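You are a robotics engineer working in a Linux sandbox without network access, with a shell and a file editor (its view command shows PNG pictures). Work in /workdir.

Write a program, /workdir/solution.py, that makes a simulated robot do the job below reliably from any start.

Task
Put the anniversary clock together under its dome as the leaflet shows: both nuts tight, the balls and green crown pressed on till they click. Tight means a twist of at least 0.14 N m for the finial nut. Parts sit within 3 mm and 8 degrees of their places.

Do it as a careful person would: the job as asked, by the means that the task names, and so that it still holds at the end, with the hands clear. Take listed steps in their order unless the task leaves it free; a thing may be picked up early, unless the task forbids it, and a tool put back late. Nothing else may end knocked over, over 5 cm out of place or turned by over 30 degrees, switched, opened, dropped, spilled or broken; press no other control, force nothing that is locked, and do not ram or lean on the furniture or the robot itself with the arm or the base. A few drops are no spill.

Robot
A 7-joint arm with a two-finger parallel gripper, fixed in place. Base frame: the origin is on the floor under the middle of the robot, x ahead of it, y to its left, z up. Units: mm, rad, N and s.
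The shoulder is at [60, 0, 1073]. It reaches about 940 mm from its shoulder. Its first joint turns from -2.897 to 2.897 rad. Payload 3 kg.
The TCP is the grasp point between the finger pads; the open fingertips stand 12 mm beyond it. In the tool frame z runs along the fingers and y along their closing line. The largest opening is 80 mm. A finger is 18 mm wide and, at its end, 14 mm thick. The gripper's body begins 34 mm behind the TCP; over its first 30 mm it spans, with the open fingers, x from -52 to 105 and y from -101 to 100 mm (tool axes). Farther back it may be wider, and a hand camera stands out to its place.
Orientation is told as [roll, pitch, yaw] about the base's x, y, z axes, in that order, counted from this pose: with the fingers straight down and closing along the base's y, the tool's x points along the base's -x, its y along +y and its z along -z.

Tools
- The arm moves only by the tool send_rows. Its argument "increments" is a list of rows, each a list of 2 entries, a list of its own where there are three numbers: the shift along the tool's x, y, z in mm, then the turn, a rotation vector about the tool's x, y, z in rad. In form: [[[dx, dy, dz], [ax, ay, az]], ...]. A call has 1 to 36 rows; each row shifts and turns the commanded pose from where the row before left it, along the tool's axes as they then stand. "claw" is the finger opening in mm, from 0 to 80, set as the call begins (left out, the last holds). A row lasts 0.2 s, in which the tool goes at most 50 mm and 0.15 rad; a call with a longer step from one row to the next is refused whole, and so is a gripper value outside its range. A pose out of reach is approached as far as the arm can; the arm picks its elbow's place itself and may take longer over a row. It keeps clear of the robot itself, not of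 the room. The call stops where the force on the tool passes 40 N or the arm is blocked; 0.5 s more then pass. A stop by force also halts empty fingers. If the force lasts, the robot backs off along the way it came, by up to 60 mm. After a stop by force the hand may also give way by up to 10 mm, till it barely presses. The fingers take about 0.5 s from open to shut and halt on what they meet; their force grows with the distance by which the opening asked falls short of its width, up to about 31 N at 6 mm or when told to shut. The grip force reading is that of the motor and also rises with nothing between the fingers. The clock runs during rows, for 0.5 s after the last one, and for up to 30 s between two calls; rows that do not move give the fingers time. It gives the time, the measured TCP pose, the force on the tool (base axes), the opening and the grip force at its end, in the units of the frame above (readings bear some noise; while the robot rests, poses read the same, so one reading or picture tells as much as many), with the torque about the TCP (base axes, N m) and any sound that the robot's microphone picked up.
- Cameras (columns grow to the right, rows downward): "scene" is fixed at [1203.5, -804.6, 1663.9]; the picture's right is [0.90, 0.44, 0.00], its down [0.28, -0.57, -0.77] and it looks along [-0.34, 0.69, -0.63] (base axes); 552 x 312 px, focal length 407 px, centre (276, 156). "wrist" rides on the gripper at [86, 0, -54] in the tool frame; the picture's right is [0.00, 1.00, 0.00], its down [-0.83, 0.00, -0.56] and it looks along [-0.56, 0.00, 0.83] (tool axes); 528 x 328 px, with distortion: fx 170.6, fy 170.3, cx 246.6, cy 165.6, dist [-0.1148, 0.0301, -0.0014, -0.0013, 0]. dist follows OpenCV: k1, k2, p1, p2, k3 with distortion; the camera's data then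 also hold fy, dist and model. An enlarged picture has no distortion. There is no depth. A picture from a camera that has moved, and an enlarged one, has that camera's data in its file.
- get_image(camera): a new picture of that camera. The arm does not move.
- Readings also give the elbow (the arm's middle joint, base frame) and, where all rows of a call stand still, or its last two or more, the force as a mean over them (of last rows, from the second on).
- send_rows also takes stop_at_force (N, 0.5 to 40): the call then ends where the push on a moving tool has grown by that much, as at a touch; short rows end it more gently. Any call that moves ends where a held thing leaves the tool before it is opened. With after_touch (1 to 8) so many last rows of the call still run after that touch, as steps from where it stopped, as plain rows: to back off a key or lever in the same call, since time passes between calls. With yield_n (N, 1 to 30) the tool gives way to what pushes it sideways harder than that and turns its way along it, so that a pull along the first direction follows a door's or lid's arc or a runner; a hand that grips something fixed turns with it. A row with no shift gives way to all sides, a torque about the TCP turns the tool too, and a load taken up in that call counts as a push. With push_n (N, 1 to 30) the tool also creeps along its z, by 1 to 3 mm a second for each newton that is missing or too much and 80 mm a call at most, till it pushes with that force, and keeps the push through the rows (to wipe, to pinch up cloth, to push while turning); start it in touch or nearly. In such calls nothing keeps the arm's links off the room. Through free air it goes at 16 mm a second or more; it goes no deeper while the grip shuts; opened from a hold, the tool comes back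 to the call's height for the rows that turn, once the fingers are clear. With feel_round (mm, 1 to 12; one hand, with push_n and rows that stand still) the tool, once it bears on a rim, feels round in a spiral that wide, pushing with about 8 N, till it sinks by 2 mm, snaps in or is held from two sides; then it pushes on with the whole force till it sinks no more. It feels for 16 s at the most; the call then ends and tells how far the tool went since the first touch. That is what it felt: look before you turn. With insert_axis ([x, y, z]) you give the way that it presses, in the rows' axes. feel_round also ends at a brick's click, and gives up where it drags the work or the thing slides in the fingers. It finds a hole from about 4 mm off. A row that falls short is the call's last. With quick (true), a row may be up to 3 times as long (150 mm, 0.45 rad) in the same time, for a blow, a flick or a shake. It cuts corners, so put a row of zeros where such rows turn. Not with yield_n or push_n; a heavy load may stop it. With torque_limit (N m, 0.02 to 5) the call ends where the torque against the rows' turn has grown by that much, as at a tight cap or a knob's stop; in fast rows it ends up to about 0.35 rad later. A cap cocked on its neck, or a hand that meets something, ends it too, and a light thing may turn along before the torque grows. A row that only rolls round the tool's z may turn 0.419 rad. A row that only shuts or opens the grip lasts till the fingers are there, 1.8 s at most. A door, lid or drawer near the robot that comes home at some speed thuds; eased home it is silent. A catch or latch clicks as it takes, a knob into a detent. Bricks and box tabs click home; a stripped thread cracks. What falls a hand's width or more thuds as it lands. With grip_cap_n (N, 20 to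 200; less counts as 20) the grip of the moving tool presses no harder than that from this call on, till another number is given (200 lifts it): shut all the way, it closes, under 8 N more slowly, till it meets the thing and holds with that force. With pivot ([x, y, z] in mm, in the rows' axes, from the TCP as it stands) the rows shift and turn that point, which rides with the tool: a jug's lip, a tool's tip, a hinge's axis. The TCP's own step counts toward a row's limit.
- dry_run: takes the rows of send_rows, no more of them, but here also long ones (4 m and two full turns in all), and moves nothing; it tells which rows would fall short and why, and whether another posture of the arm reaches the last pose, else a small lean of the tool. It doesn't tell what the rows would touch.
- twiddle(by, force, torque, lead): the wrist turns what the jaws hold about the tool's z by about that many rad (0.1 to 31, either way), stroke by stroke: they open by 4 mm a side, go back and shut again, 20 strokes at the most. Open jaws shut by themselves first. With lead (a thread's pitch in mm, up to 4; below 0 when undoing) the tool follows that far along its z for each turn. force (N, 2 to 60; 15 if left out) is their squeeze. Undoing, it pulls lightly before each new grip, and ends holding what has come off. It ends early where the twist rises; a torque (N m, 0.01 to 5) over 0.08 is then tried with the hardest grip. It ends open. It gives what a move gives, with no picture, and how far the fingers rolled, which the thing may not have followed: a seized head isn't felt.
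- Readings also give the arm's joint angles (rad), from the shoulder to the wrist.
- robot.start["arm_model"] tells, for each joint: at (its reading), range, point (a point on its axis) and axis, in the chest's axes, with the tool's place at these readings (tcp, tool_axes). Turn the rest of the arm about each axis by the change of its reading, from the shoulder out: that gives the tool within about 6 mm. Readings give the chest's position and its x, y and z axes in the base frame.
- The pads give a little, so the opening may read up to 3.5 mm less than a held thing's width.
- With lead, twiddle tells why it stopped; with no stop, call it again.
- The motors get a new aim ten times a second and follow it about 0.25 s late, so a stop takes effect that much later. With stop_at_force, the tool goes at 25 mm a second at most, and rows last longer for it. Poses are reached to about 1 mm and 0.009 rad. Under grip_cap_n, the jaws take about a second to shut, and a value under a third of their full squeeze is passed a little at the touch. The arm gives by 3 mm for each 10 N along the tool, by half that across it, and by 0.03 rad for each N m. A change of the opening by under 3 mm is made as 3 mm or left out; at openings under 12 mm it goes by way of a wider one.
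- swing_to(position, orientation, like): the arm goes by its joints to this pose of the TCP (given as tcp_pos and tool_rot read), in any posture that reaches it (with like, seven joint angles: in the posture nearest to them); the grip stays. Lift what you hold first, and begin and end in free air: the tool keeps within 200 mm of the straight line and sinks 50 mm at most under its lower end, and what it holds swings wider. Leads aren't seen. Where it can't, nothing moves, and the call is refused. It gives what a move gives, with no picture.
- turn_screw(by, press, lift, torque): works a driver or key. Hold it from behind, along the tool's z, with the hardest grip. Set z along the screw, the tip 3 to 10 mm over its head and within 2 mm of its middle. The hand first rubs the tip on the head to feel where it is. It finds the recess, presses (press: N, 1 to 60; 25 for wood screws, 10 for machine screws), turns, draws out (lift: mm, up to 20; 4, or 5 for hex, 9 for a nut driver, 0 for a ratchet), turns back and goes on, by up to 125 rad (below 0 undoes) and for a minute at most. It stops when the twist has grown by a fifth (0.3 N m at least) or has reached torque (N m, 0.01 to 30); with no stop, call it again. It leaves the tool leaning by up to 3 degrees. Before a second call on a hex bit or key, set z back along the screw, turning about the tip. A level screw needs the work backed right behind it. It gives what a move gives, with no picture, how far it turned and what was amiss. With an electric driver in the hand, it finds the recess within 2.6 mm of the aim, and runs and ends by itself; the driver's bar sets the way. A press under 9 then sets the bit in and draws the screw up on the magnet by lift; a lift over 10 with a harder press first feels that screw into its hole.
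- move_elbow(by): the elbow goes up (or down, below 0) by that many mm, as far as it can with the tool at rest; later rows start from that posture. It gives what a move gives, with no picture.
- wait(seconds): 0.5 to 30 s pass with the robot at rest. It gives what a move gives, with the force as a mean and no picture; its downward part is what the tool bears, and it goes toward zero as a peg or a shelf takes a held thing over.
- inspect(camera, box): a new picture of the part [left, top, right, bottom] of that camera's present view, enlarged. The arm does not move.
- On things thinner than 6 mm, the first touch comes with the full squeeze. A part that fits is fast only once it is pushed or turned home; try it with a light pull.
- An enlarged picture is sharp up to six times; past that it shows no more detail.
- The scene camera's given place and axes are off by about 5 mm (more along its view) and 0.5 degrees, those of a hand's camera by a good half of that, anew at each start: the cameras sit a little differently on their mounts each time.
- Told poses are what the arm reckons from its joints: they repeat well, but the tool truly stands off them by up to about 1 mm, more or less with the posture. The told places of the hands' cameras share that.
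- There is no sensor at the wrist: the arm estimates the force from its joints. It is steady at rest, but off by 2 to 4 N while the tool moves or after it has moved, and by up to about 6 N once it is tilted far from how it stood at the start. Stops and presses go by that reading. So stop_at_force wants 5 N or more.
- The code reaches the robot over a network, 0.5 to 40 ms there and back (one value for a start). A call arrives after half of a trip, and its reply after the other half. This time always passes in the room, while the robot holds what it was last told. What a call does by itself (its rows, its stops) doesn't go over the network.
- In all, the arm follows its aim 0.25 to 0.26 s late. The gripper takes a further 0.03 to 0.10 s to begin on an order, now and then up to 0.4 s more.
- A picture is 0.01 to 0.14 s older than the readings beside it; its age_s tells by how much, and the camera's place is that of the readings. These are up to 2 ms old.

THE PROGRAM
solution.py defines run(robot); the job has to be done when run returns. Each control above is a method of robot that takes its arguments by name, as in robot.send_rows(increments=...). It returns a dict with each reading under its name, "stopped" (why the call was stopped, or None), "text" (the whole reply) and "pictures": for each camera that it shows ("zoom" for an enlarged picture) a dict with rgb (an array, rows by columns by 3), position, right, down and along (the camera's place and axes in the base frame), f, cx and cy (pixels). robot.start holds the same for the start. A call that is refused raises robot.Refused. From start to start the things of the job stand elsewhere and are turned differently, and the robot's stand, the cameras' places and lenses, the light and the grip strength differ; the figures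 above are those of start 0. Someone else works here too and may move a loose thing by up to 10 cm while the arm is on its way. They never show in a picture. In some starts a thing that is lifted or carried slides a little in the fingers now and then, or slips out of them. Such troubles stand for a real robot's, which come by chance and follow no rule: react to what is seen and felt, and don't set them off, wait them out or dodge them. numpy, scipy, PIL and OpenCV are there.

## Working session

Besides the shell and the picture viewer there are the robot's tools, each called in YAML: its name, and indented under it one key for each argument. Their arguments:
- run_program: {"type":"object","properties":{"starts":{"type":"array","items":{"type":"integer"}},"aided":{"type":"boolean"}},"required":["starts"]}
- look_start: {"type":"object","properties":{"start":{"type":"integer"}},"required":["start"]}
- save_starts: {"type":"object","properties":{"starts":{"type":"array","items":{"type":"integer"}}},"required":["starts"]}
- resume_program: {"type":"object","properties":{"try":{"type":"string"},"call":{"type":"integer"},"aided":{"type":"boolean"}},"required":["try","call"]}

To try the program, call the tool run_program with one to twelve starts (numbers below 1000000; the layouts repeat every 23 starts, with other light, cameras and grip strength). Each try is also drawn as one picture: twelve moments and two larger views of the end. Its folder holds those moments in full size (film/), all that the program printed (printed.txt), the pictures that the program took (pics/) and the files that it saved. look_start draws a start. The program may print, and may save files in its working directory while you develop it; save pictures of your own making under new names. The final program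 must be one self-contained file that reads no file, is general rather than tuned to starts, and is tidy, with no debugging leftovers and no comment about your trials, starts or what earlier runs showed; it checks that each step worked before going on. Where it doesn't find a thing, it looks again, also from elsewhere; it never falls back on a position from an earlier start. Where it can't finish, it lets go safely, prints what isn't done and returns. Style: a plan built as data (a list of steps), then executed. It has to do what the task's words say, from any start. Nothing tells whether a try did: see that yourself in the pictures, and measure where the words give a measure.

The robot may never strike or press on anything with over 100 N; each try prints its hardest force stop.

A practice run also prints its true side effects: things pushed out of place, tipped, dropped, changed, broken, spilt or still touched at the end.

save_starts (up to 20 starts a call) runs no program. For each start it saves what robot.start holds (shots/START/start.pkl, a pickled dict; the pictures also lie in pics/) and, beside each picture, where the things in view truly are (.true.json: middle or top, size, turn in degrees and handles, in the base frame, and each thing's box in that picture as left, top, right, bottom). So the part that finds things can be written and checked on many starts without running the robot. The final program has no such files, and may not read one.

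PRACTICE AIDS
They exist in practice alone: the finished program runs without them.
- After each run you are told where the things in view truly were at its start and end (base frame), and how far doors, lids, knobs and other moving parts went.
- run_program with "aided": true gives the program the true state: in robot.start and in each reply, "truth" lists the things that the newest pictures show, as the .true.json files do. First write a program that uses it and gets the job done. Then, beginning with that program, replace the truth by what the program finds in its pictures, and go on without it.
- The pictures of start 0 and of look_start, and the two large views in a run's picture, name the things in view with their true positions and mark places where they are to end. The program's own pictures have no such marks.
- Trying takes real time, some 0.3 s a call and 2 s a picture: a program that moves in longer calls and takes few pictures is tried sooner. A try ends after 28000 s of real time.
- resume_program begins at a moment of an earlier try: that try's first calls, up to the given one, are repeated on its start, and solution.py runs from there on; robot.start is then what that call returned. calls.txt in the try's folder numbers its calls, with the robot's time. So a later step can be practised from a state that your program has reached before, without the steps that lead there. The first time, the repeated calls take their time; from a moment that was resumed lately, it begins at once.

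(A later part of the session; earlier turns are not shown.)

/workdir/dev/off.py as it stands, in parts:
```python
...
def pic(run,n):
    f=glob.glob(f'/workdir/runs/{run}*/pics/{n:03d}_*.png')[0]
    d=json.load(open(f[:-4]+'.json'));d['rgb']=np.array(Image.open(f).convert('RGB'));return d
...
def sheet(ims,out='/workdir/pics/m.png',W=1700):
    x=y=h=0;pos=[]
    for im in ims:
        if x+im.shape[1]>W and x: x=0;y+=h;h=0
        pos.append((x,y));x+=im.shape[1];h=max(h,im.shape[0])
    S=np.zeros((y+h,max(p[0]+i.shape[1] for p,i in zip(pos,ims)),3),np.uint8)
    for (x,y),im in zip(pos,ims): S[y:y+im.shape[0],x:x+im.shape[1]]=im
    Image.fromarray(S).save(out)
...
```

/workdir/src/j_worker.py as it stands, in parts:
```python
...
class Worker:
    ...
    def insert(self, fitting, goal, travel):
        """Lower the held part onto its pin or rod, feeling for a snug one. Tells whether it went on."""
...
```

```bash
cd /workdir && cat dev/build.sh && dev/build.sh dev/z_dev.py && wc -l solution.py src/*.py && python3 -c "import ast;ast.parse(open('solution.py').read())" && ls runs | tail -20 && df -h /workdir | tail -1
```

```text
#!/bin/bash
# build.sh [extra files]: concatenates src into solution.py
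cd /workdir; cat src/[a-z]_*.py "$@" > solution.py; python3 -m py_compile solution.py
  2462 solution.py
   309 src/a_geometry.py
    88 src/b_parts.py
   250 src/c_vision.py
   165 src/d_arm.py
    87 src/e_camera.py
   224 src/f_room.py
   297 src/g_planner.py
   213 src/h_chart.py
   215 src/i_eyes.py
   451 src/j_worker.py
    62 src/y_plan.py
  4823 total
037_start4
037_start7
038_start10
038_start13
038_start15
038_start18
038_start2
038_start3
039_start0
039_start1
039_start15
039_start2
039_start4
039_start7
040_start1
040_start14
040_start18
040_start21
040_start22
040_start7
/dev/vda        252G  5.0G   77G   7% /
```

```bash
cd /workdir && cat dev/z_dev.py && cat src/y_plan.py
```

```text
# ======================= dev only =======================
import time, traceback, pickle
NAMES={'clock base':BASE,'pendulum':PENDULUM,'pillar foot':FOOT,'clock pillar':PILLAR,'clock platform':PLATFORM,'clock movement':MOVEMENT,'glass dome':DOME,'pendulum ball':BALL,'finial nut':NUT,'clock crown':CROWN,'clock parts board':BOARD,'platform rest':REST,'clock leaflet':LEAFLET}
DEV={'truth':[], 'f':None, 'n':0, 'pics':0}
def note(*a):
    DEV['f'].write('   # '+' '.join(str(np.round(x,2).tolist()) if isinstance(x,(np.ndarray,float,np.floating)) else str(x) for x in a)+'\n');DEV['f'].flush()
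class Traced:
    def __init__(s,robot):
        s.r=robot;s.start=robot.start;s.Refused=robot.Refused;DEV['f']=s.f=open('trace.txt','w');s.n=0
    def __getattr__(s,name):
        def call(**k):
            s.n+=1;DEV['n']=s.n
            try: r=getattr(s.r,name)(**k)
            except s.Refused as e:
                s.f.write(f'{s.n} {name} REFUSED {e}\n');s.f.flush();s.n-=1;raise
            if 'truth' in r: DEV['truth']=r['truth']
            DEV['pics']+=len(r.get('pictures',{}))
            a={x:(len(y) if x=='increments' else np.round(y,2).tolist() if isinstance(y,(list,float)) else y) for x,y in k.items() if x not in('position','orientation','like')}
            skip=('clock','tcp_pos','tool_rot','force:','wrist_torque','grip_','joint','elbow','chest','stops so far','mean force','truth')
            extra=[l[:200] for l in r['text'].split('\n') if not l.startswith(skip)] if 'tcp_pos' in r else f"pic{DEV['pics']}"
            s.f.write(f"{s.n} {name} {a} -> {r.get('clock','')} {r.get('tcp_pos','')} {r.get('tool_rot','')} F{r.get('force','')} w{r.get('grip_width','')} {extra}\n");s.f.flush()
            return r
        return call
def versus(thing):
    """error of the thing's middle against the truth"""
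    name=[n for n,k in NAMES.items() if k.name==thing.kind.name][0];k=NAMES[name]
    c=[t for t in DEV['truth'] if t['name']==name]
    if not c: return ''
    m=carry(thing.pose,k.shape.middle+(Z*.7 if k is BALL else 0));t=min(c,key=lambda t:np.linalg.norm(np.array(t['centre'])-m))
    return f"ERR {np.round(m-t['centre'],1).tolist()} tilt {np.degrees(thing.tilt):.0f}/{t['tilt']} yaw {np.degrees(heading(thing.pose[:3,0])):.0f}/{t['yaw']}"
def wrap(cls,name,after):
    old=getattr(cls,name)
    def new(s,*a,**k):
        t=time.process_time()
        try: r=old(s,*a,**k)
        except Trouble as e:
            note(name,'TROUBLE',e);raise
        after(s,r,time.process_time()-t,*a,**k);return r
    setattr(cls,name,new)
_refine=refine
def refine(*a,**k):
    r=_refine(*a,**k);DEV['support']=np.array(r[1]);return r
SHAPES={id(v):k for k,v in list(globals().items()) if isinstance(v,Shape)};SHAPES.update({id(FINGERS[s]):f'FINGERS[{s}]' for s in (-1,1)})
LOG=[]
_look=Eyes.look_at
def look(s,thing,*a):
    v=_look(s,thing,*a);v.call=DEV['n']
    LOG.append(dict(call=v.call,pose=v.pose,tool=s.camera.tool_in(v),screens=[(SHAPES[id(sh)],p) for sh,p in v.screens],kind=thing.kind.name,prior=thing.pose,built=thing.built,held=thing is s.room.held,
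        members=[(m.kind.name,m.pose) for m in thing.members],truth=DEV['truth'],why=traceback.extract_stack()[-2].name,table=s.room.table))
    return v
Eyes.look_at=look
wrap(Eyes,'update',lambda s,r,t,th,views:note('update',th.kind.name,len(views),r,DEV.get('support'),th.pose[:3,3],versus(th)))
wrap(Eyes,'check_held',lambda s,r,t:note('held',s.room.held.kind.name,DEV.get('support'),'in tool',inverse(s.room.grasp.pose)[:3,3],inverse(s.room.grasp.pose)[:3,2],versus(s.room.held)))
wrap(Eyes,'height_over',lambda s,r,t,p,*a:note('height',p.kind.name,r,versus(p)))
wrap(Eyes,'survey',lambda s,r,t:[note('survey',t,'table',s.room.table,'mount',s.camera.error[:3,3],1000*turn_between(np.eye(4),s.camera.error))]+[note('  ',x.kind.name,x.middle) for x in s.room.things])
wrap(Planner,'move',lambda s,r,t,th,*a:note('move',th.kind.name,f'{t:.1f}s',r and ('cost',round(float(r.cost),2),'slide',r.seat.slide,'open',r.take.opening,r.put.opening,'take z',r.take.pose[:3,2].round(2).tolist(),'put z',r.put.pose[:3,2].round(2).tolist(),'in tool',inverse(r.hold.pose)[:3,3].round(1).tolist())))
wrap(Worker,'lower',lambda s,r,t,*a:note('lower ->',r,versus(s.room.held)))
wrap(Worker,'insert',lambda s,r,t,f,g,tr:note('insert ->',r,s.room.held.kind.name,s.arm.pose[:3,3]-g[:3,3]))
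wrap(Eyes,'hole_of',lambda s,r,t,b:note('hole',r,versus(b)))
STATES={}
def snapshot(w,tag):
    r=w.room;enc=lambda t:dict(kind=t.kind.name,**{k:v for k,v in vars(t).items() if k not in('kind','members')})
    STATES[DEV['n']]=dict(tag=tag,things=[enc(t) for t in r.things],lost=[enc(t) for t in r.lost],held=r.things.index(r.held) if r.held else None,
        grasp=r.grasp and vars(r.grasp).copy(),table=r.table,bare=r.bare_points,mistaken=[enc(t) for t in r.mistaken],error=w.camera.error,mounts=list(w.camera.mounts),sector=w.eyes.sector,aim=w.arm.aim,
        reply={k:v for k,v in w.arm.reply.items() if k not in('pictures','truth')},start={k:v for k,v in w.arm.robot.start.items() if k not in('pictures','truth')},truth=DEV['truth'])
def restore(w,S):
    K={k.name:k for k in NAMES.values()};dec=lambda d:Thing(**dict(d,kind=K[d['kind']]));r=w.room
    r.things=[dec(d) for d in S['things']];r.lost=[dec(d) for d in S['lost']];r.held=None if S['held'] is None else r.things[S['held']]
    r.grasp=S['grasp'] and Hold(**S['grasp']);r.table=S['table'];r.bare_points=S['bare'];w.camera.error=S['error'];w.camera.mounts=S['mounts'];w.eyes.sector=S['sector'];w.arm.aim=S['aim']
_regain=Worker.regain
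def regain(s):
    snapshot(s,DEV.get('step'));note('STATE',DEV['n']);return _regain(s)
Worker.regain=regain
_carry_out=carry_out
def carry_out(worker,name,*a):
    note('=====',name);t=time.time();c=time.process_time();DEV['worker']=worker;DEV['step']=name
    r=_carry_out(worker,name,*a)
    note('end',name,r,f'{time.time()-t:.0f}s real {time.process_time()-c:.0f}s cpu')
    return r
_print=print
def print(*a):
    note('PRINT',*a)
    if not str(a[0]).startswith('done'): _print(f"[{DEV['n']}]",*a)
_run=run
RESUME=None
def resumed(robot):
    """RESUME=(state, number of steps)"""
    S,count=RESUME
    pics={c:robot.get_image(camera=c)['pictures'][c] for c in('scene','wrist')}
    robot.start={**S['start'],**S['reply'],'pictures':pics}
    w=Worker(robot);restore(w,S);i=[p[0] for p in PLAN].index(S['tag'])
    for step in PLAN[i:i+count]:
        if not carry_out(w,*step): break
def run(robot):
    t=time.time()
    try: (resumed if RESUME else _run)(Traced(robot))
    except Exception: _print(traceback.format_exc()[-1500:]);note(traceback.format_exc())
    pickle.dump(LOG,open('looks.pkl','wb'));pickle.dump(STATES,open('states.pkl','wb'))
    _print(f"calls {DEV['n']} pics {DEV['pics']} real {time.time()-t:.0f}s cpu {time.process_time():.0f}s mem {__import__('resource').getrusage(0).ru_maxrss//1024}")


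# ---------------------------------------------------------------------------
# The plan, in the leaflet's order
# ---------------------------------------------------------------------------

ATTEMPTS = 8


def on_rods(height):
    return [frame((side * ROD_X, 0, height)) for side in (-1, 1)]


FIT_PENDULUM = Fitting(PENDULUM, [frame(Z * 34.7)], 25.3, 8, Worker.see_seated)
FIT_BALL = Fitting(BALL, [quarter(k) @ frame((PIN_CIRCLE, 0, 4.9)) for k in range(4)], 9.4, 4.5, Worker.press_home,
                   carrier=PENDULUM)
FIT_FOOT = Fitting(FOOT, on_rods(PLINTH_TOP), 90, 15, Worker.see_seated, snug=False, slides=(0, 25, 47, 60))
FIT_PILLAR = Fitting(PILLAR, on_rods(43), 78, 15, Worker.see_seated, snug=False, slides=(0, 25, 50))
FIT_PLATFORM = Fitting(PLATFORM, [frame(Z * 105)], 16, 6, Worker.see_seated)
FIT_NUT = Fitting(NUT, on_rods(116), 5, 3.6, Worker.screw_down)
FIT_MOVEMENT = Fitting(MOVEMENT, [frame(Z * 109.6) @ quarter(k) for k in (0, 2)], 9.5, 4, Worker.see_seated)
FIT_CROWN = Fitting(CROWN, [frame(Z * 183.6)], 8.2, 5, Worker.press_home)
FIT_DOME = Fitting(DOME, [frame(Z * 22)], 195, 7, Worker.see_seated, snug=False, further=8)

PLAN = [
    ("find the parts", Worker.survey),
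    ("make room round the base", Worker.make_room, [FIT_FOOT, FIT_PILLAR, FIT_PLATFORM, FIT_NUT, FIT_MOVEMENT, FIT_CROWN]),
    ("put the pendulum on the centre pin", Worker.assemble, FIT_PENDULUM),
    *[(f"press ball {number} onto the pendulum", Worker.assemble, FIT_BALL) for number in (1, 2, 3, 4)],
    ("square the pendulum", Worker.square_pendulum),
    *[(f"put foot {number} on its rod", Worker.assemble, FIT_FOOT) for number in (1, 2)],
    *[(f"put pillar {number} on its rod", Worker.assemble, FIT_PILLAR) for number in (1, 2)],
    ("lay the platform on the pillars", Worker.assemble, FIT_PLATFORM),
    *[(f"screw nut {number} tight", Worker.assemble, FIT_NUT) for number in (1, 2)],
    ("stand the movement on the platform", Worker.assemble, FIT_MOVEMENT),
    ("press the crown onto the movement", Worker.assemble, FIT_CROWN),
    ("set the dome over the clock", Worker.assemble, FIT_DOME),
    ("look the clock over", Worker.look_over, [MOVEMENT, CROWN]),
    ("stand clear", Worker.stand_clear),
]


def carry_out(worker, name, action, *arguments):
    """Do one step, trying again after a trouble. Tells whether it is done."""
    for _ in range(ATTEMPTS):
        try:
            worker.regain()
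            action(worker, *arguments)
            print(f"done: {name}")
            return True
        except Trouble as trouble:
            print(f"trouble ({name}): {trouble}")
    return False


def run(robot):
    worker = Worker(robot)
    for index, step in enumerate(PLAN):
        if not carry_out(worker, *step):
            worker.give_up()
            print("not done: " + "; ".join(name for name, *_ in PLAN[index:]))
            return
```

run_program:
  starts: [14,0,13,6,9,11]
  aided: true

```text
start 14: the program ran to its end; ended at 1365 s after 759 calls; force stops 0; side effects: none; picture: runs/041_start14/film.png
truly, at the start (base frame, mm): clock base middle [556.0, 238.0, 801.0], turned -49.0 degrees; pendulum middle [632.0, 371.0, 769.0], turned -26.0 degrees; pillar foot middle [392.0, 485.0, 746.0], turned 133.0 degrees; clock pillar middle [275.0, 462.0, 782.0], turned 48.0 degrees; pillar foot middle [424.0, 626.0, 746.0], turned 9.0 degrees; clock pillar middle [242.0, 351.0, 747.0], turned 141.0 degrees; clock platform middle [716.0, 174.0, 747.0], turned 29.0 degrees; clock movement middle [571.0, 424.0, 781.0], turned 61.0 degrees; glass dome middle [915.0, 154.0, 860.0], turned -43.0 degrees; pendulum ball middle [344.0, 453.0, 760.0], turned 77.0 degrees; pendulum ball middle [289.0, 320.0, 749.0], turned 136.0 degrees; pendulum ball middle [367.0, 170.0, 749.0], turned 16.0 degrees; finial nut middle [668.0, -116.0, 749.0], turned -57.0 degrees; finial nut middle [455.0, 164.0, 749.0], turned -105.0 degrees; clock crown middle [496.0, 372.0, 748.0], turned 38.0 degrees; clock parts board middle [335.0, 389.0, 749.0], turned -41.0 degrees
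truly, at the end (base frame, mm): clock base middle [557.0, 238.0, 801.0], turned -48.0 degrees; pendulum middle [557.0, 238.0, 804.0], turned 42.0 degrees; pillar foot middle [588.0, 203.0, 777.0], turned 101.0 degrees; clock pillar middle [589.0, 203.0, 814.0], turned 64.0 degrees; clock platform middle [557.0, 239.0, 852.0], turned -48.0 degrees; clock movement middle [557.0, 239.0, 891.0], turned 132.0 degrees; glass dome middle [559.0, 237.0, 882.0], turned 148.0 degrees; finial nut middle [525.0, 274.0, 865.0], turned 94.0 degrees; finial nut middle [589.0, 202.0, 865.0], turned -55.0 degrees; clock crown middle [557.0, 238.0, 940.0], turned -93.0 degrees; platform rest middle [608.0, 57.0, 749.0], turned -45.0 degrees
[279] trouble (press ball 4 onto the pendulum): the ball is not where it was
calls 759 pics 269 real 1521s cpu 137s mem 498

start 0: the program ran to its end; ended at 1687 s after 959 calls; force stops 0; side effects: none; picture: runs/041_start0/film.png
truly, at the start (base frame, mm): clock base middle [721.0, 271.0, 801.0], turned 122.0 degrees; pendulum middle [677.0, 453.0, 769.0], turned 3.0 degrees; pillar foot middle [508.0, 337.0, 757.0], turned -94.0 degrees; clock pillar middle [716.0, 73.0, 771.0], turned 119.0 degrees; pillar foot middle [418.0, 231.0, 746.0], turned 28.0 degrees; clock pillar middle [560.0, 345.0, 771.0], turned 138.0 degrees; clock platform middle [909.0, -203.0, 747.0], turned 10.0 degrees; clock movement middle [638.0, 118.0, 781.0], turned 69.0 degrees; glass dome middle [897.0, 148.0, 860.0], turned -161.0 degrees; pendulum ball middle [391.0, 497.0, 749.0], turned -166.0 degrees; pendulum ball middle [403.0, 276.0, 749.0], turned -1.0 degrees; finial nut middle [554.0, 184.0, 749.0], turned 8.0 degrees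; finial nut middle [788.0, 74.0, 749.0], turned 129.0 degrees; clock parts board middle [452.0, 325.0, 749.0], turned -45.0 degrees
truly, at the end (base frame, mm): clock base middle [721.0, 270.0, 801.0], turned 121.0 degrees; pendulum middle [721.0, 270.0, 804.0], turned 119.0 degrees; clock pillar middle [696.0, 311.0, 814.0], turned 134.0 degrees; clock pillar middle [745.0, 228.0, 814.0], turned 124.0 degrees; clock platform middle [721.0, 270.0, 852.0], turned -59.0 degrees; clock movement middle [721.0, 271.0, 891.0], turned 121.0 degrees; glass dome middle [719.0, 270.0, 882.0], turned -160.0 degrees; finial nut middle [745.0, 229.0, 865.0], turned -127.0 degrees; finial nut middle [696.0, 311.0, 865.0], turned 90.0 degrees; clock crown middle [720.0, 270.0, 940.0], turned -113.0 degrees; clock parts board middle [452.0, 325.0, 749.0], turned -45.0 degrees
[294] trouble (press ball 3 onto the pendulum): the fingers did not get hold of the ball
[306] trouble (press ball 3 onto the pendulum): the ball is not where it was
calls 958 pics 295 real 1830s cpu 161s mem 445

start 13: the program ran to its end; ended at 1408 s after 812 calls; force stops 0; side effects: none; picture: runs/041_start13/film.png
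truly, at the start (base frame, mm): clock base middle [679.0, -282.0, 801.0], turned -179.0 degrees; pendulum middle [650.0, -121.0, 769.0], turned 158.0 degrees; pillar foot middle [396.0, -146.0, 746.0], turned -128.0 degrees; clock pillar middle [555.0, -239.0, 771.0], turned -113.0 degrees; pillar foot middle [398.0, -249.0, 746.0], turned -122.0 degrees; clock pillar middle [430.0, -336.0, 771.0], turned 123.0 degrees; clock platform middle [503.0, -576.0, 761.0], turned -6.0 degrees; clock movement middle [394.0, -420.0, 781.0], turned -52.0 degrees; glass dome middle [739.0, -622.0, 860.0], turned -179.0 degrees; pendulum ball middle [374.0, -59.0, 749.0], turned 74.0 degrees; pendulum ball middle [666.0, 42.0, 749.0], turned -80.0 degrees; pendulum ball middle [684.0, 3.0, 749.0], turned 110.0 degrees; pendulum ball middle [444.0, -212.0, 749.0], turned 17.0 degrees; finial nut middle [465.0, -659.0, 749.0], turned 94.0 degrees; finial nut middle [433.0, -723.0, 749.0], turned -68.0 degrees; clock crown middle [495.0, 120.0, 748.0], turned 24.0 degrees
truly, at the end (base frame, mm): clock base middle [679.0, -281.0, 801.0], turned -178.0 degrees; pendulum middle [679.0, -281.0, 804.0], turned -90.0 degrees; clock pillar middle [630.0, -283.0, 814.0], turned -116.0 degrees; clock pillar middle [726.0, -280.0, 814.0], turned 136.0 degrees; clock platform middle [679.0, -281.0, 852.0], turned 2.0 degrees; clock movement middle [679.0, -281.0, 891.0], turned 3.0 degrees; glass dome middle [678.0, -281.0, 882.0], turned -57.0 degrees; finial nut middle [631.0, -283.0, 865.0], turned -126.0 degrees; clock crown middle [679.0, -281.0, 940.0], turned 96.0 degrees
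[723] trouble (set the dome over the clock): the dome slipped out of the fingers
calls 812 pics 305 real 1573s cpu 123s mem 506

start 6: the program ran to its end; ended at 1475 s after 1445 calls; force stops 0; side effects: ac crown on the floor; picture: runs/041_start6/film.png
truly, at the start (base frame, mm): clock base middle [417.0, 531.0, 801.0], turned -70.0 degrees; pendulum middle [197.0, 395.0, 769.0], turned -35.0 degrees; pillar foot middle [151.0, 736.0, 746.0], turned -72.0 degrees; clock pillar middle [347.0, 349.0, 771.0], turned -94.0 degrees; pillar foot middle [234.0, 624.0, 746.0], turned -111.0 degrees; clock pillar middle [122.0, 423.0, 771.0], turned 143.0 degrees; clock platform middle [531.0, 87.0, 747.0], turned 25.0 degrees; clock movement middle [608.0, 479.0, 781.0], turned -32.0 degrees; glass dome middle [656.0, 260.0, 860.0], turned 4.0 degrees; pendulum ball middle [246.0, 785.0, 749.0], turned 83.0 degrees; pendulum ball middle [305.0, 670.0, 749.0], turned 132.0 degrees; pendulum ball middle [257.0, 337.0, 749.0], turned -155.0 degrees; pendulum ball middle [99.0, 656.0, 760.0], turned -134.0 degrees; finial nut middle [275.0, 467.0, 749.0], turned 115.0 degrees; finial nut middle [554.0, 402.0, 749.0], turned -177.0 degrees; clock crown middle [158.0, 456.0, 748.0], turned 51.0 degrees
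truly, at the end (base frame, mm): clock base middle [416.0, 529.0, 801.0], turned -70.0 degrees; pendulum middle [416.0, 529.0, 804.0], turned 20.0 degrees; pillar foot middle [432.0, 484.0, 777.0], turned -93.0 degrees; clock pillar middle [433.0, 484.0, 814.0], turned -92.0 degrees; clock pillar middle [400.0, 574.0, 814.0], turned 118.0 degrees; clock platform middle [416.0, 529.0, 852.0], turned 110.0 degrees; clock movement middle [416.0, 529.0, 891.0], turned -70.0 degrees; glass dome middle [656.0, 260.0, 860.0], turned 4.0 degrees; pendulum ball middle [425.0, 504.0, 789.0], turned 132.0 degrees; pendulum ball middle [407.0, 553.0, 789.0], turned -164.0 degrees; pendulum ball middle [440.0, 538.0, 789.0], turned 165.0 degrees; pendulum ball middle [391.0, 520.0, 789.0], turned -175.0 degrees; finial nut middle [432.0, 484.0, 865.0], turned -110.0 degrees; finial nut middle [399.0, 574.0, 865.0], turned 147.0 degrees
[623] trouble (press the crown onto the movement): the crown is not where it was
[740] trouble (press the crown onto the movement): the crown can't be found
[857] trouble (press the crown onto the movement): the crown can't be found
[974] trouble (press the crown onto the movement): the crown can't be found
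[1091] trouble (press the crown onto the movement): the crown can't be found
[1208] trouble (press the crown onto the movement): the crown can't be found
[1325] trouble (press the crown onto the movement): the crown can't be found
[1442] trouble (press the crown onto the movement): the crown can't be found
[1445] not done: press the crown onto the movement; set the dome over the clock; look the clock over; stand clear
calls 1445 pics 873 real 1767s cpu 166s mem 646

start 9: the program ran to its end; ended at 1347 s after 804 calls; force stops 0; side effects: none; picture: runs/041_start9/film.png
truly, at the start (base frame, mm): clock base middle [479.0, 362.0, 801.0], turned -52.0 degrees; pendulum middle [529.0, 575.0, 769.0], turned 142.0 degrees; pillar foot middle [339.0, 450.0, 757.0], turned -170.0 degrees; clock pillar middle [222.0, 528.0, 771.0], turned -104.0 degrees; pillar foot middle [599.0, 445.0, 746.0], turned -115.0 degrees; clock pillar middle [371.0, 429.0, 771.0], turned -146.0 degrees; clock platform middle [723.0, 402.0, 747.0], turned -50.0 degrees; clock movement middle [638.0, 314.0, 781.0], turned -101.0 degrees; glass dome middle [902.0, 320.0, 860.0], turned -34.0 degrees; pendulum ball middle [406.0, 622.0, 749.0], turned 166.0 degrees; pendulum ball middle [295.0, 398.0, 749.0], turned 56.0 degrees; pendulum ball middle [587.0, 608.0, 749.0], turned 18.0 degrees; pendulum ball middle [316.0, 651.0, 749.0], turned -12.0 degrees; finial nut middle [686.0, 109.0, 749.0], turned -85.0 degrees; finial nut middle [546.0, 164.0, 749.0], turned -79.0 degrees; clock crown middle [635.0, 507.0, 748.0], turned -144.0 degrees
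truly, at the end (base frame, mm): clock base middle [479.0, 361.0, 801.0], turned -51.0 degrees; pendulum middle [479.0, 361.0, 804.0], turned -140.0 degrees; clock pillar middle [448.0, 398.0, 814.0], turned -149.0 degrees; clock platform middle [478.0, 361.0, 852.0], turned -51.0 degrees; clock movement middle [477.0, 360.0, 891.0], turned -51.0 degrees; glass dome middle [476.0, 362.0, 882.0], turned 65.0 degrees; finial nut middle [448.0, 399.0, 865.0], turned 105.0 degrees; finial nut middle [509.0, 324.0, 865.0], turned -46.0 degrees; clock crown middle [478.0, 361.0, 940.0], turned 91.0 degrees; platform rest middle [608.0, 198.0, 749.0], turned -45.0 degrees
[50] trouble (make room round the base): the crown is not where it was
[746] trouble (set the dome over the clock): there is no clear way for the arm
calls 804 pics 294 real 1483s cpu 135s mem 396

start 11: the program ran to its end; ended at 1332 s after 725 calls; force stops 0; side effects: none; picture: runs/041_start11/film.png
truly, at the start (base frame, mm): clock base middle [499.0, 503.0, 801.0], turned -60.0 degrees; pendulum middle [288.0, 419.0, 769.0], turned 79.0 degrees; pillar foot middle [72.0, 561.0, 746.0], turned -140.0 degrees; clock pillar middle [187.0, 698.0, 771.0], turned -92.0 degrees; pillar foot middle [412.0, 614.0, 746.0], turned -145.0 degrees; clock pillar middle [27.0, 584.0, 771.0], turned 1.0 degrees; clock platform middle [600.0, 264.0, 747.0], turned -63.0 degrees; clock movement middle [622.0, 370.0, 781.0], turned 77.0 degrees; glass dome middle [712.0, 138.0, 860.0], turned -51.0 degrees; pendulum ball middle [43.0, 630.0, 749.0], turned 145.0 degrees; pendulum ball middle [387.0, 574.0, 749.0], turned 0.0 degrees; pendulum ball middle [375.0, 308.0, 749.0],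 turned 162.0 degrees; pendulum ball middle [146.0, 450.0, 749.0], turned -17.0 degrees; finial nut middle [386.0, 400.0, 749.0], turned -133.0 degrees; finial nut middle [519.0, 158.0, 749.0], turned -149.0 degrees; clock crown middle [373.0, 443.0, 748.0], turned -113.0 degrees
truly, at the end (base frame, mm): clock base middle [499.0, 503.0, 801.0], turned -59.0 degrees; pendulum middle [499.0, 503.0, 804.0], turned 120.0 degrees; pillar foot middle [523.0, 461.0, 777.0], turned 176.0 degrees; clock pillar middle [475.0, 544.0, 814.0], turned -127.0 degrees; clock pillar middle [523.0, 461.0, 814.0], turned -36.0 degrees; clock platform middle [499.0, 502.0, 852.0], turned 120.0 degrees; clock movement middle [500.0, 502.0, 891.0], turned 121.0 degrees; glass dome middle [499.0, 503.0, 882.0], turned -20.0 degrees; pendulum ball middle [477.0, 490.0, 789.0], turned -49.0 degrees; finial nut middle [475.0, 544.0, 865.0], turned 119.0 degrees; finial nut middle [523.0, 462.0, 865.0], turned -99.0 degrees; clock crown middle [499.0, 501.0, 940.0], turned -167.0 degrees; platform rest middle [467.0, 269.0, 749.0], turned -45.0 degrees
calls 725 pics 227 real 1442s cpu 118s mem 453
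```

```bash
cd /workdir && grep -n "=====\|PRINT\|TROUBLE" runs/041_start6/trace.txt | head -60 && cat dev/tt.sh
```

```text
1:   # ===== find the parts
70:   # PRINT done: find the parts
72:   # ===== make room round the base
74:   # PRINT done: make room round the base
76:   # ===== put the pendulum on the centre pin
123:   # PRINT done: put the pendulum on the centre pin
125:   # ===== press ball 1 onto the pendulum
186:   # PRINT done: press ball 1 onto the pendulum
188:   # ===== press ball 2 onto the pendulum
248:   # PRINT done: press ball 2 onto the pendulum
250:   # ===== press ball 3 onto the pendulum
330:   # PRINT done: press ball 3 onto the pendulum
332:   # ===== press ball 4 onto the pendulum
401:   # PRINT done: press ball 4 onto the pendulum
403:   # ===== square the pendulum
415:   # PRINT done: square the pendulum
417:   # ===== put foot 1 on its rod
462:   # PRINT done: put foot 1 on its rod
464:   # ===== put foot 2 on its rod
518:   # PRINT done: put foot 2 on its rod
520:   # ===== put pillar 1 on its rod
569:   # PRINT done: put pillar 1 on its rod
571:   # ===== put pillar 2 on its rod
618:   # PRINT done: put pillar 2 on its rod
620:   # ===== lay the platform on the pillars
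667:   # PRINT done: lay the platform on the pillars
669:   # ===== screw nut 1 tight
740:   # PRINT done: screw nut 1 tight
742:   # ===== screw nut 2 tight
825:   # PRINT done: screw nut 2 tight
827:   # ===== stand the movement on the platform
878:   # PRINT done: stand the movement on the platform
880:   # ===== press the crown onto the movement
903:   # PRINT trouble (press the crown onto the movement): the crown is not where it was
1022:   # PRINT trouble (press the crown onto the movement): the crown can't be found
1141:   # PRINT trouble (press the crown onto the movement): the crown can't be found
1260:   # PRINT trouble (press the crown onto the movement): the crown can't be found
1379:   # PRINT trouble (press the crown onto the movement): the crown can't be found
1498:   # PRINT trouble (press the crown onto the movement): the crown can't be found
1617:   # PRINT trouble (press the crown onto the movement): the crown can't be found
1736:   # PRINT trouble (press the crown onto the movement): the crown can't be found
1741:   # PRINT not done: press the crown onto the movement; set the dome over the clock; look the clock over; stand clear
#!/bin/bash
# tt.sh run from to : trace between two calls without pictures and swings
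f=$(ls -d /workdir/runs/$1*|head -1)/trace.txt
awk -v a=$2 -v b=$3 '/^[0-9]/{n=$1} n>=a&&n<=b' $f | grep -v "inspect\|get_image" | grep -v "${4:-swing_to.*\[\]$}" | sed "s/'increments': /n/; s/'stop_at_force'/saf/; s/send_rows //; s/ \[\]$//; s/, /,/g" | cut -c1-${W:-210}
```

View /workdir/runs/041_start6/film.png

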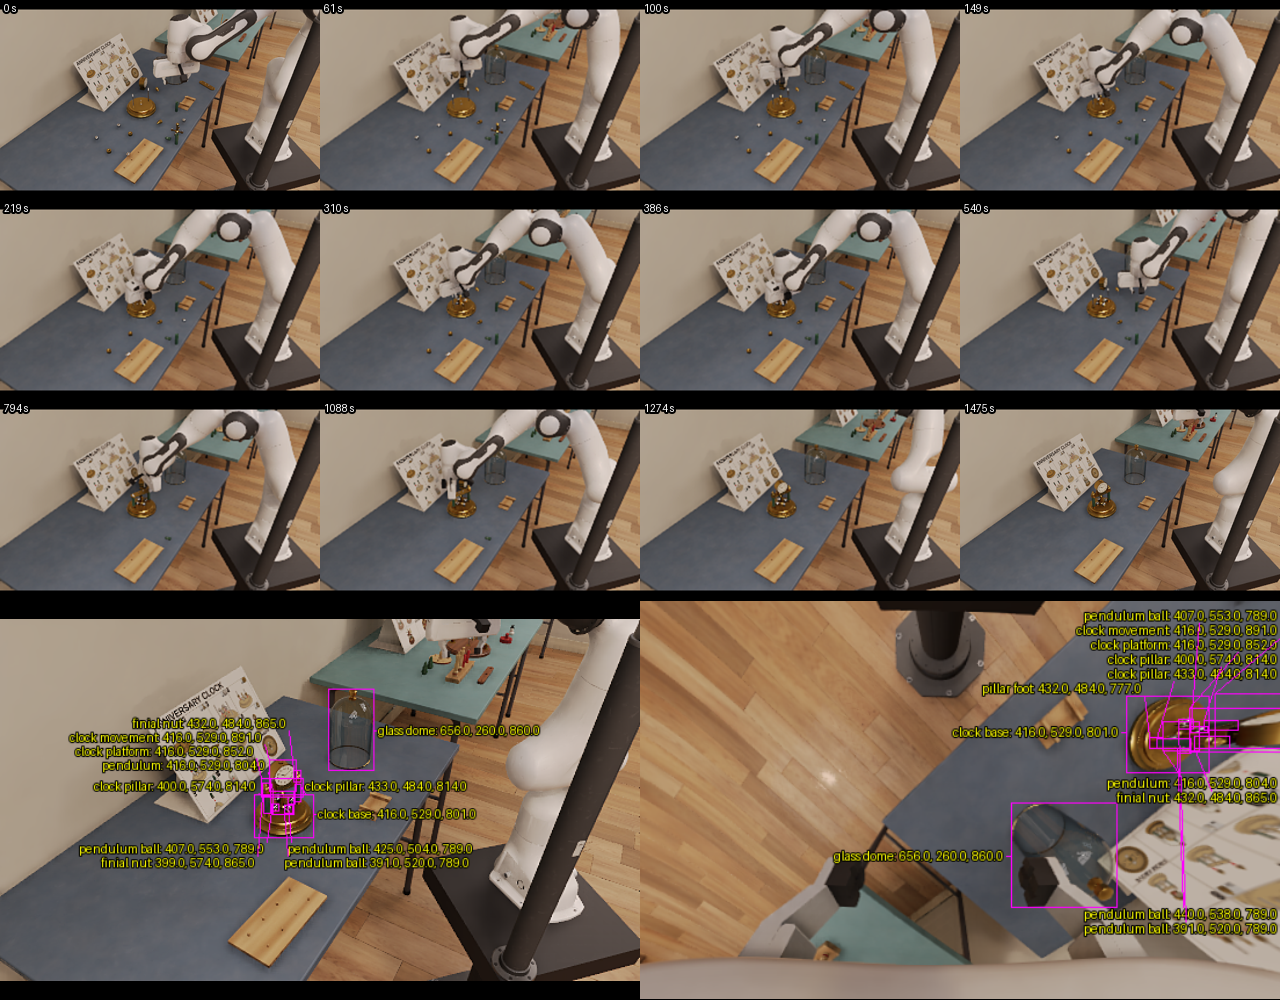

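```bash
cd /workdir && sed -n 878,906p runs/041_start6/trace.txt | cut -c1-260; grep -n "thud\|heard" runs/041_start6/trace.txt | cut -c1-250 | tail; ls runs/041_start6 runs/041_start6/film; cat dev/off.py | head -60
```

```text
   # PRINT done: stand the movement on the platform
   # end stand the movement on the platform True 38s real 3s cpu
   # ===== press the crown onto the movement
   # STATE 607
608 swing_to {} -> 1141.9 [441.6, 476.6, 1046.8] [-0.002, 0.0, 2.027] F[-1.1, -0.5, 0.8] w46.9 []
609 inspect {'camera': 'wrist', 'box': [149, 75, 346, 198]} ->    F w pic201
610 swing_to {} -> 1146.4 [368.7, 561.2, 1046.2] [0.0, 0.002, -0.593] F[-0.6, -2.3, 1.0] w46.9 []
611 inspect {'camera': 'wrist', 'box': [148, 75, 346, 199]} ->    F w pic202
   # update base 2 True [0.64, 0.7] [416.36, 528.45, 739.63] ERR [0.4, -0.5, -0.9] tilt 0/0 yaw 110/-70.0
612 swing_to {} -> 1149.5 [162.2, 455.7, 852.1] [0.005, 0.004, -0.21] F[-0.7, -0.7, 1.1] w46.9 []
613 swing_to {} -> 1150.3 [162.4, 455.7, 844.0] [0.002, 0.003, -0.211] F[-0.2, -1.7, 1.2] w46.9 []
614 inspect {'camera': 'wrist', 'box': [200, 116, 288, 171]} ->    F w pic203
615 swing_to {} -> 1155.3 [154.2, 456.5, 843.5] [0.0, 0.002, 2.932] F[-0.4, -1.4, 0.9] w46.9 []
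616 inspect {'camera': 'wrist', 'box': [206, 121, 294, 176]} ->    F w pic204
   # update crown 2 True [0.74, 0.76] [148.45, 443.44, 748.45] ERR [0.1, -0.5, -1.5] tilt 97/97 yaw -129/51.0
   # move crown 1.0s ('cost', 1.72, 'slide', 0, 'open', 31, 31, 'take z', [-0.08, -0.1, -0.99], 'put z', [0.94, 0.34, -0.0], 'in tool', [-9.0, 0.0, 7.0])
617 send_rows {'increments': 2, 'claw': 31.0} -> 1157.7 [154.2, 456.5, 843.5] [0.0, 0.002, 2.932] F[-0.4, -1.4, 0.9] w31.0 []
618 swing_to {} -> 1160.0 [159.5, 457.9, 823.2] [0.003, -0.122, -2.245] F[-0.2, -0.8, -0.5] w31.0 ['heard: thud']
619 inspect {'camera': 'wrist', 'box': [200, 126, 297, 186]} ->    F w pic205
   # update crown 1 False [0.02] [148.45, 443.44, 748.45] ERR [271.1, 226.5, 729.5] tilt 97/143 yaw -129/62.0
620 swing_to {} -> 1161.1 [155.6, 452.2, 843.1] [0.002, 0.002, -2.306] F[-0.3, -0.8, 1.1] w31.0 []
621 inspect {'camera': 'wrist', 'box': [201, 119, 294, 176]} ->    F w pic206
622 swing_to {} -> 1166.1 [160.8, 459.6, 843.2] [-0.002, 0.0, 0.836] F[0.4, -1.1, 0.5] w31.0 []
623 inspect {'camera': 'wrist', 'box': [202, 115, 290, 170]} ->    F w pic207
   # update crown 2 False [0.01, 0.02] [148.45, 443.44, 748.45] ERR [372.1, 352.5, 738.5] tilt 97/97 yaw -129/-6.0
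   # PRINT trouble (press the crown onto the movement): the crown is not where it was
   # STATE 623
624 send_rows {'increments': 2, 'claw': 80.0} -> 1167.9 [160.9, 459.5, 843.0] [-0.002, 0.0, 0.836] F[0.3, -1.0, 0.5] w80.0 []
625 swing_to {} -> 1168.6 [160.9, 459.4, 853.8] [-0.002, 0.0, 0.836] F[0.5, -2.2, 0.8] w80.0 []
184:122 send_rows {'increments': 3} -> 157.2 [444.8, 541.8, 809.2] [-0.003, -0.007, 0.351] F[-2.3, -3.1, 9.1] w0.0 ['heard: snap']
246:166 send_rows {'increments': 3} -> 222.8 [389.9, 520.4, 809.4] [0.0, -0.009, -2.77] F[-1.6, -3.0, 5.2] w0.0 ['heard: snap']
328:227 send_rows {'increments': 3} -> 313.4 [445.4, 541.3, 809.2] [0.0, -0.003, 0.333] F[-1.8, -2.1, 10.6] w0.0 ['heard: snap']
399:280 send_rows {'increments': 3} -> 387.2 [388.7, 520.4, 809.4] [-0.004, 0.002, -2.811] F[-1.7, -2.2, 6.3] w0.0 ['heard: snap']
895:618 swing_to {} -> 1160.0 [159.5, 457.9, 823.2] [0.003, -0.122, -2.245] F[-0.2, -0.8, -0.5] w31.0 ['heard: thud']
runs/041_start6:
calls.txt
film
film.png
looks.pkl
pics
printed.txt
solution.py
states.pkl
trace.txt

runs/041_start6/film:
00_0s.png
01_61s.png
02_100s.png
03_149s.png
04_219s.png
05_310s.png
06_386s.png
07_540s.png
08_794s.png
09_1088s.png
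10_1274s.png
11_1475s.png
import json,glob,sys,os,pickle
from PIL import Image
for f in sorted(glob.glob('/workdir/src/[a-y]_*.py')): exec(open(f).read())
from scipy.spatial import cKDTree
np.set_printoptions(precision=2,suppress=True,linewidth=170)
def pic(run,n):
    f=glob.glob(f'/workdir/runs/{run}*/pics/{n:03d}_*.png')[0]
    d=json.load(open(f[:-4]+'.json'));d['rgb']=np.array(Image.open(f).convert('RGB'));return d
def draw(view,items,k=2,crop=None,flip=False):
    im=cv2.resize(view.rgb,None,fx=k,fy=k,interpolation=cv2.INTER_CUBIC);allp=[]
    for sh,pose in items:
        p,_=view.outline(sh,pose);px=(view.project(p)+.5)*k-.5;allp.append(px)
        for u,v in px: cv2.circle(im,(int(u*8),int(v*8)),6,(255,0,255),-1,cv2.LINE_AA,3)
    if crop is not None and len(np.concatenate(allp)):
        a=np.concatenate(allp);lo=np.maximum(a.min(0)-crop,0).astype(int);hi=(a.max(0)+crop).astype(int)
        im=im[lo[1]:hi[1],lo[0]:hi[0]]
    return im[::-1,::-1] if flip else im
def sheet(ims,out='/workdir/pics/m.png',W=1700):
    x=y=h=0;pos=[]
    for im in ims:
        if x+im.shape[1]>W and x: x=0;y+=h;h=0
        pos.append((x,y));x+=im.shape[1];h=max(h,im.shape[0])
    S=np.zeros((y+h,max(p[0]+i.shape[1] for p,i in zip(pos,ims)),3),np.uint8)
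    for (x,y),im in zip(pos,ims): S[y:y+im.shape[0],x:x+im.shape[1]]=im
    Image.fromarray(S).save(out)
def fit_params(build,x0,sig,reaches=(1.5,0.8,0.4,0.25),its=2):
    """build(x)->list of (view,shape,pose,mount)"""
    names=list(x0);x=np.array([x0[n] for n in names],float);xs=x.copy();sg=np.array([sig.get(n,sig.get('*',2.0)) for n in names])
    free=[i for i in range(len(x)) if sg[i]>0]
    B=lambda x:build(dict(zip(names,x)))
    def lines(x,occl):
        out=[]
        for v,sh,pose,m in B(x):
            v.pose=v.told@m
            p,w=v.outline(sh,pose) if occl else sh.lines(pose,v.eye)
            out.append((v,)+v.across(p,w)+(v.scale(carry(pose,sh.middle)),p))
        return out
    for reach in reaches:
      for _ in range(its):
        obs=[]
        for v,px,n,sc,p in lines(x,True):
            o,t=v.edge_offsets(px,n,max(1,reach*sc));obs.append((px+n*o[:,None],t/(1+(o/sc/max(.6*reach,.6/sc))**2)**2,p,n))
        def res(x):
            r=[]
            for (v,px,n,sc,p),(e,w,p0,n0) in zip(lines(x,False),obs):
                i=cKDTree(np.c_[p,np.abs(n)*.5]).query(np.c_[p0,np.abs(n0)*.5])[1];nn=n[i]*np.sign((n[i]*n0).sum(1))[:,None]
                r.append(((e-px[i])*nn).sum(1)/sc*np.sqrt(w))
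            return np.concatenate(r)
        r0=res(x);J=[]
        for i in free:
            h=min(sg[i]*0.02,0.05);y=x.copy();y[i]+=h;d=(res(y)-r0)/h;J.append(d*sg[i])
        J=np.array(J).T/0.3
        H=J.T@J+np.eye(len(free))
        x[free]+=sg[free]*np.linalg.solve(H,-J.T@r0/0.3-(x-xs)[free]/sg[free])
    sd=np.sqrt(np.diag(np.linalg.inv(H)))*sg[free]
    print('rms',np.sqrt((r0**2).sum()/sum(o[1].sum() for o in obs)),' '.join(f'{names[i]}={x[i]:.4g}({s:.1g})' for i,s in zip(free,sd)))
    B(x);lines(x,False)
    return dict(zip(names,x))
def mount(p): return frame([p['mx'],p['my'],p['mz']],[p['ma'],p['mb'],p['mc']])
M0=dict(mx=0,my=0,mz=0,ma=0,mb=0,mc=0);MS=dict(mx=3,my=3,mz=3,ma=.006,mb=.006,mc=.006)
```

```bash
cd /workdir && grep -n "crown" runs/041_start6/trace.txt | head -20 | cut -c1-200; cat > /tmp/v.py <<'E'
import sys;sys.path.insert(0,'/workdir/dev')
from off import *
ims=[pic('041_start6',n)['rgb'] for n in (203,204,205,206)]
ims+=[np.array(Image.open(f'/workdir/runs/041_start6/film/{n}.png').convert('RGB')) for n in ('00_0s','09_1088s')]
sheet(ims)
E
OMP_NUM_THREADS=1 python3 /tmp/v.py
```

```text
64:   #    crown [156.13, 454.24, 746.55]
585:   # update crown 2 True [0.72, 0.7] [148.6, 443.37, 748.45] ERR [0.3, -0.5, -1.5] tilt 97/97 yaw -129/51.0
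592:   # update crown 1 True [0.68] [148.66, 443.22, 748.44] ERR [0.3, -0.7, -1.5] tilt 97/97 yaw -129/51.0
880:   # ===== press the crown onto the movement
892:   # update crown 2 True [0.74, 0.76] [148.45, 443.44, 748.45] ERR [0.1, -0.5, -1.5] tilt 97/97 yaw -129/51.0
893:   # move crown 1.0s ('cost', 1.72, 'slide', 0, 'open', 31, 31, 'take z', [-0.08, -0.1, -0.99], 'put z', [0.94, 0.34, -0.0], 'in tool', [-9.0, 0.0, 7.0])
897:   # update crown 1 False [0.02] [148.45, 443.44, 748.45] ERR [271.1, 226.5, 729.5] tilt 97/143 yaw -129/62.0
902:   # update crown 2 False [0.01, 0.02] [148.45, 443.44, 748.45] ERR [372.1, 352.5, 738.5] tilt 97/97 yaw -129/-6.0
903:   # PRINT trouble (press the crown onto the movement): the crown is not where it was
1022:   # PRINT trouble (press the crown onto the movement): the crown can't be found
1141:   # PRINT trouble (press the crown onto the movement): the crown can't be found
1260:   # PRINT trouble (press the crown onto the movement): the crown can't be found
1379:   # PRINT trouble (press the crown onto the movement): the crown can't be found
1498:   # PRINT trouble (press the crown onto the movement): the crown can't be found
1617:   # PRINT trouble (press the crown onto the movement): the crown can't be found
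1736:   # PRINT trouble (press the crown onto the movement): the crown can't be found
1737:   # end press the crown onto the movement False 411s real 49s cpu
1741:   # PRINT not done: press the crown onto the movement; set the dome over the clock; look the clock over; stand clearTraceback (most recent call last):
  File "/tmp/v.py", line 3, in <module>
    ims=[pic('041_start6',n)['rgb'] for n in (203,204,205,206)]
         ~~~^^^^^^^^^^^^^^^^
  File "/workdir/dev/off.py", line 7, in pic
    f=glob.glob(f'/workdir/runs/{run}*/pics/{n:03d}_*.png')[0]
      ~~~~~~~~~~~~~~~~~~~~~~~~~~~~~~~~~~~~~~~~~~~~~~~~~~~~~^^^
IndexError: list index out of range
```

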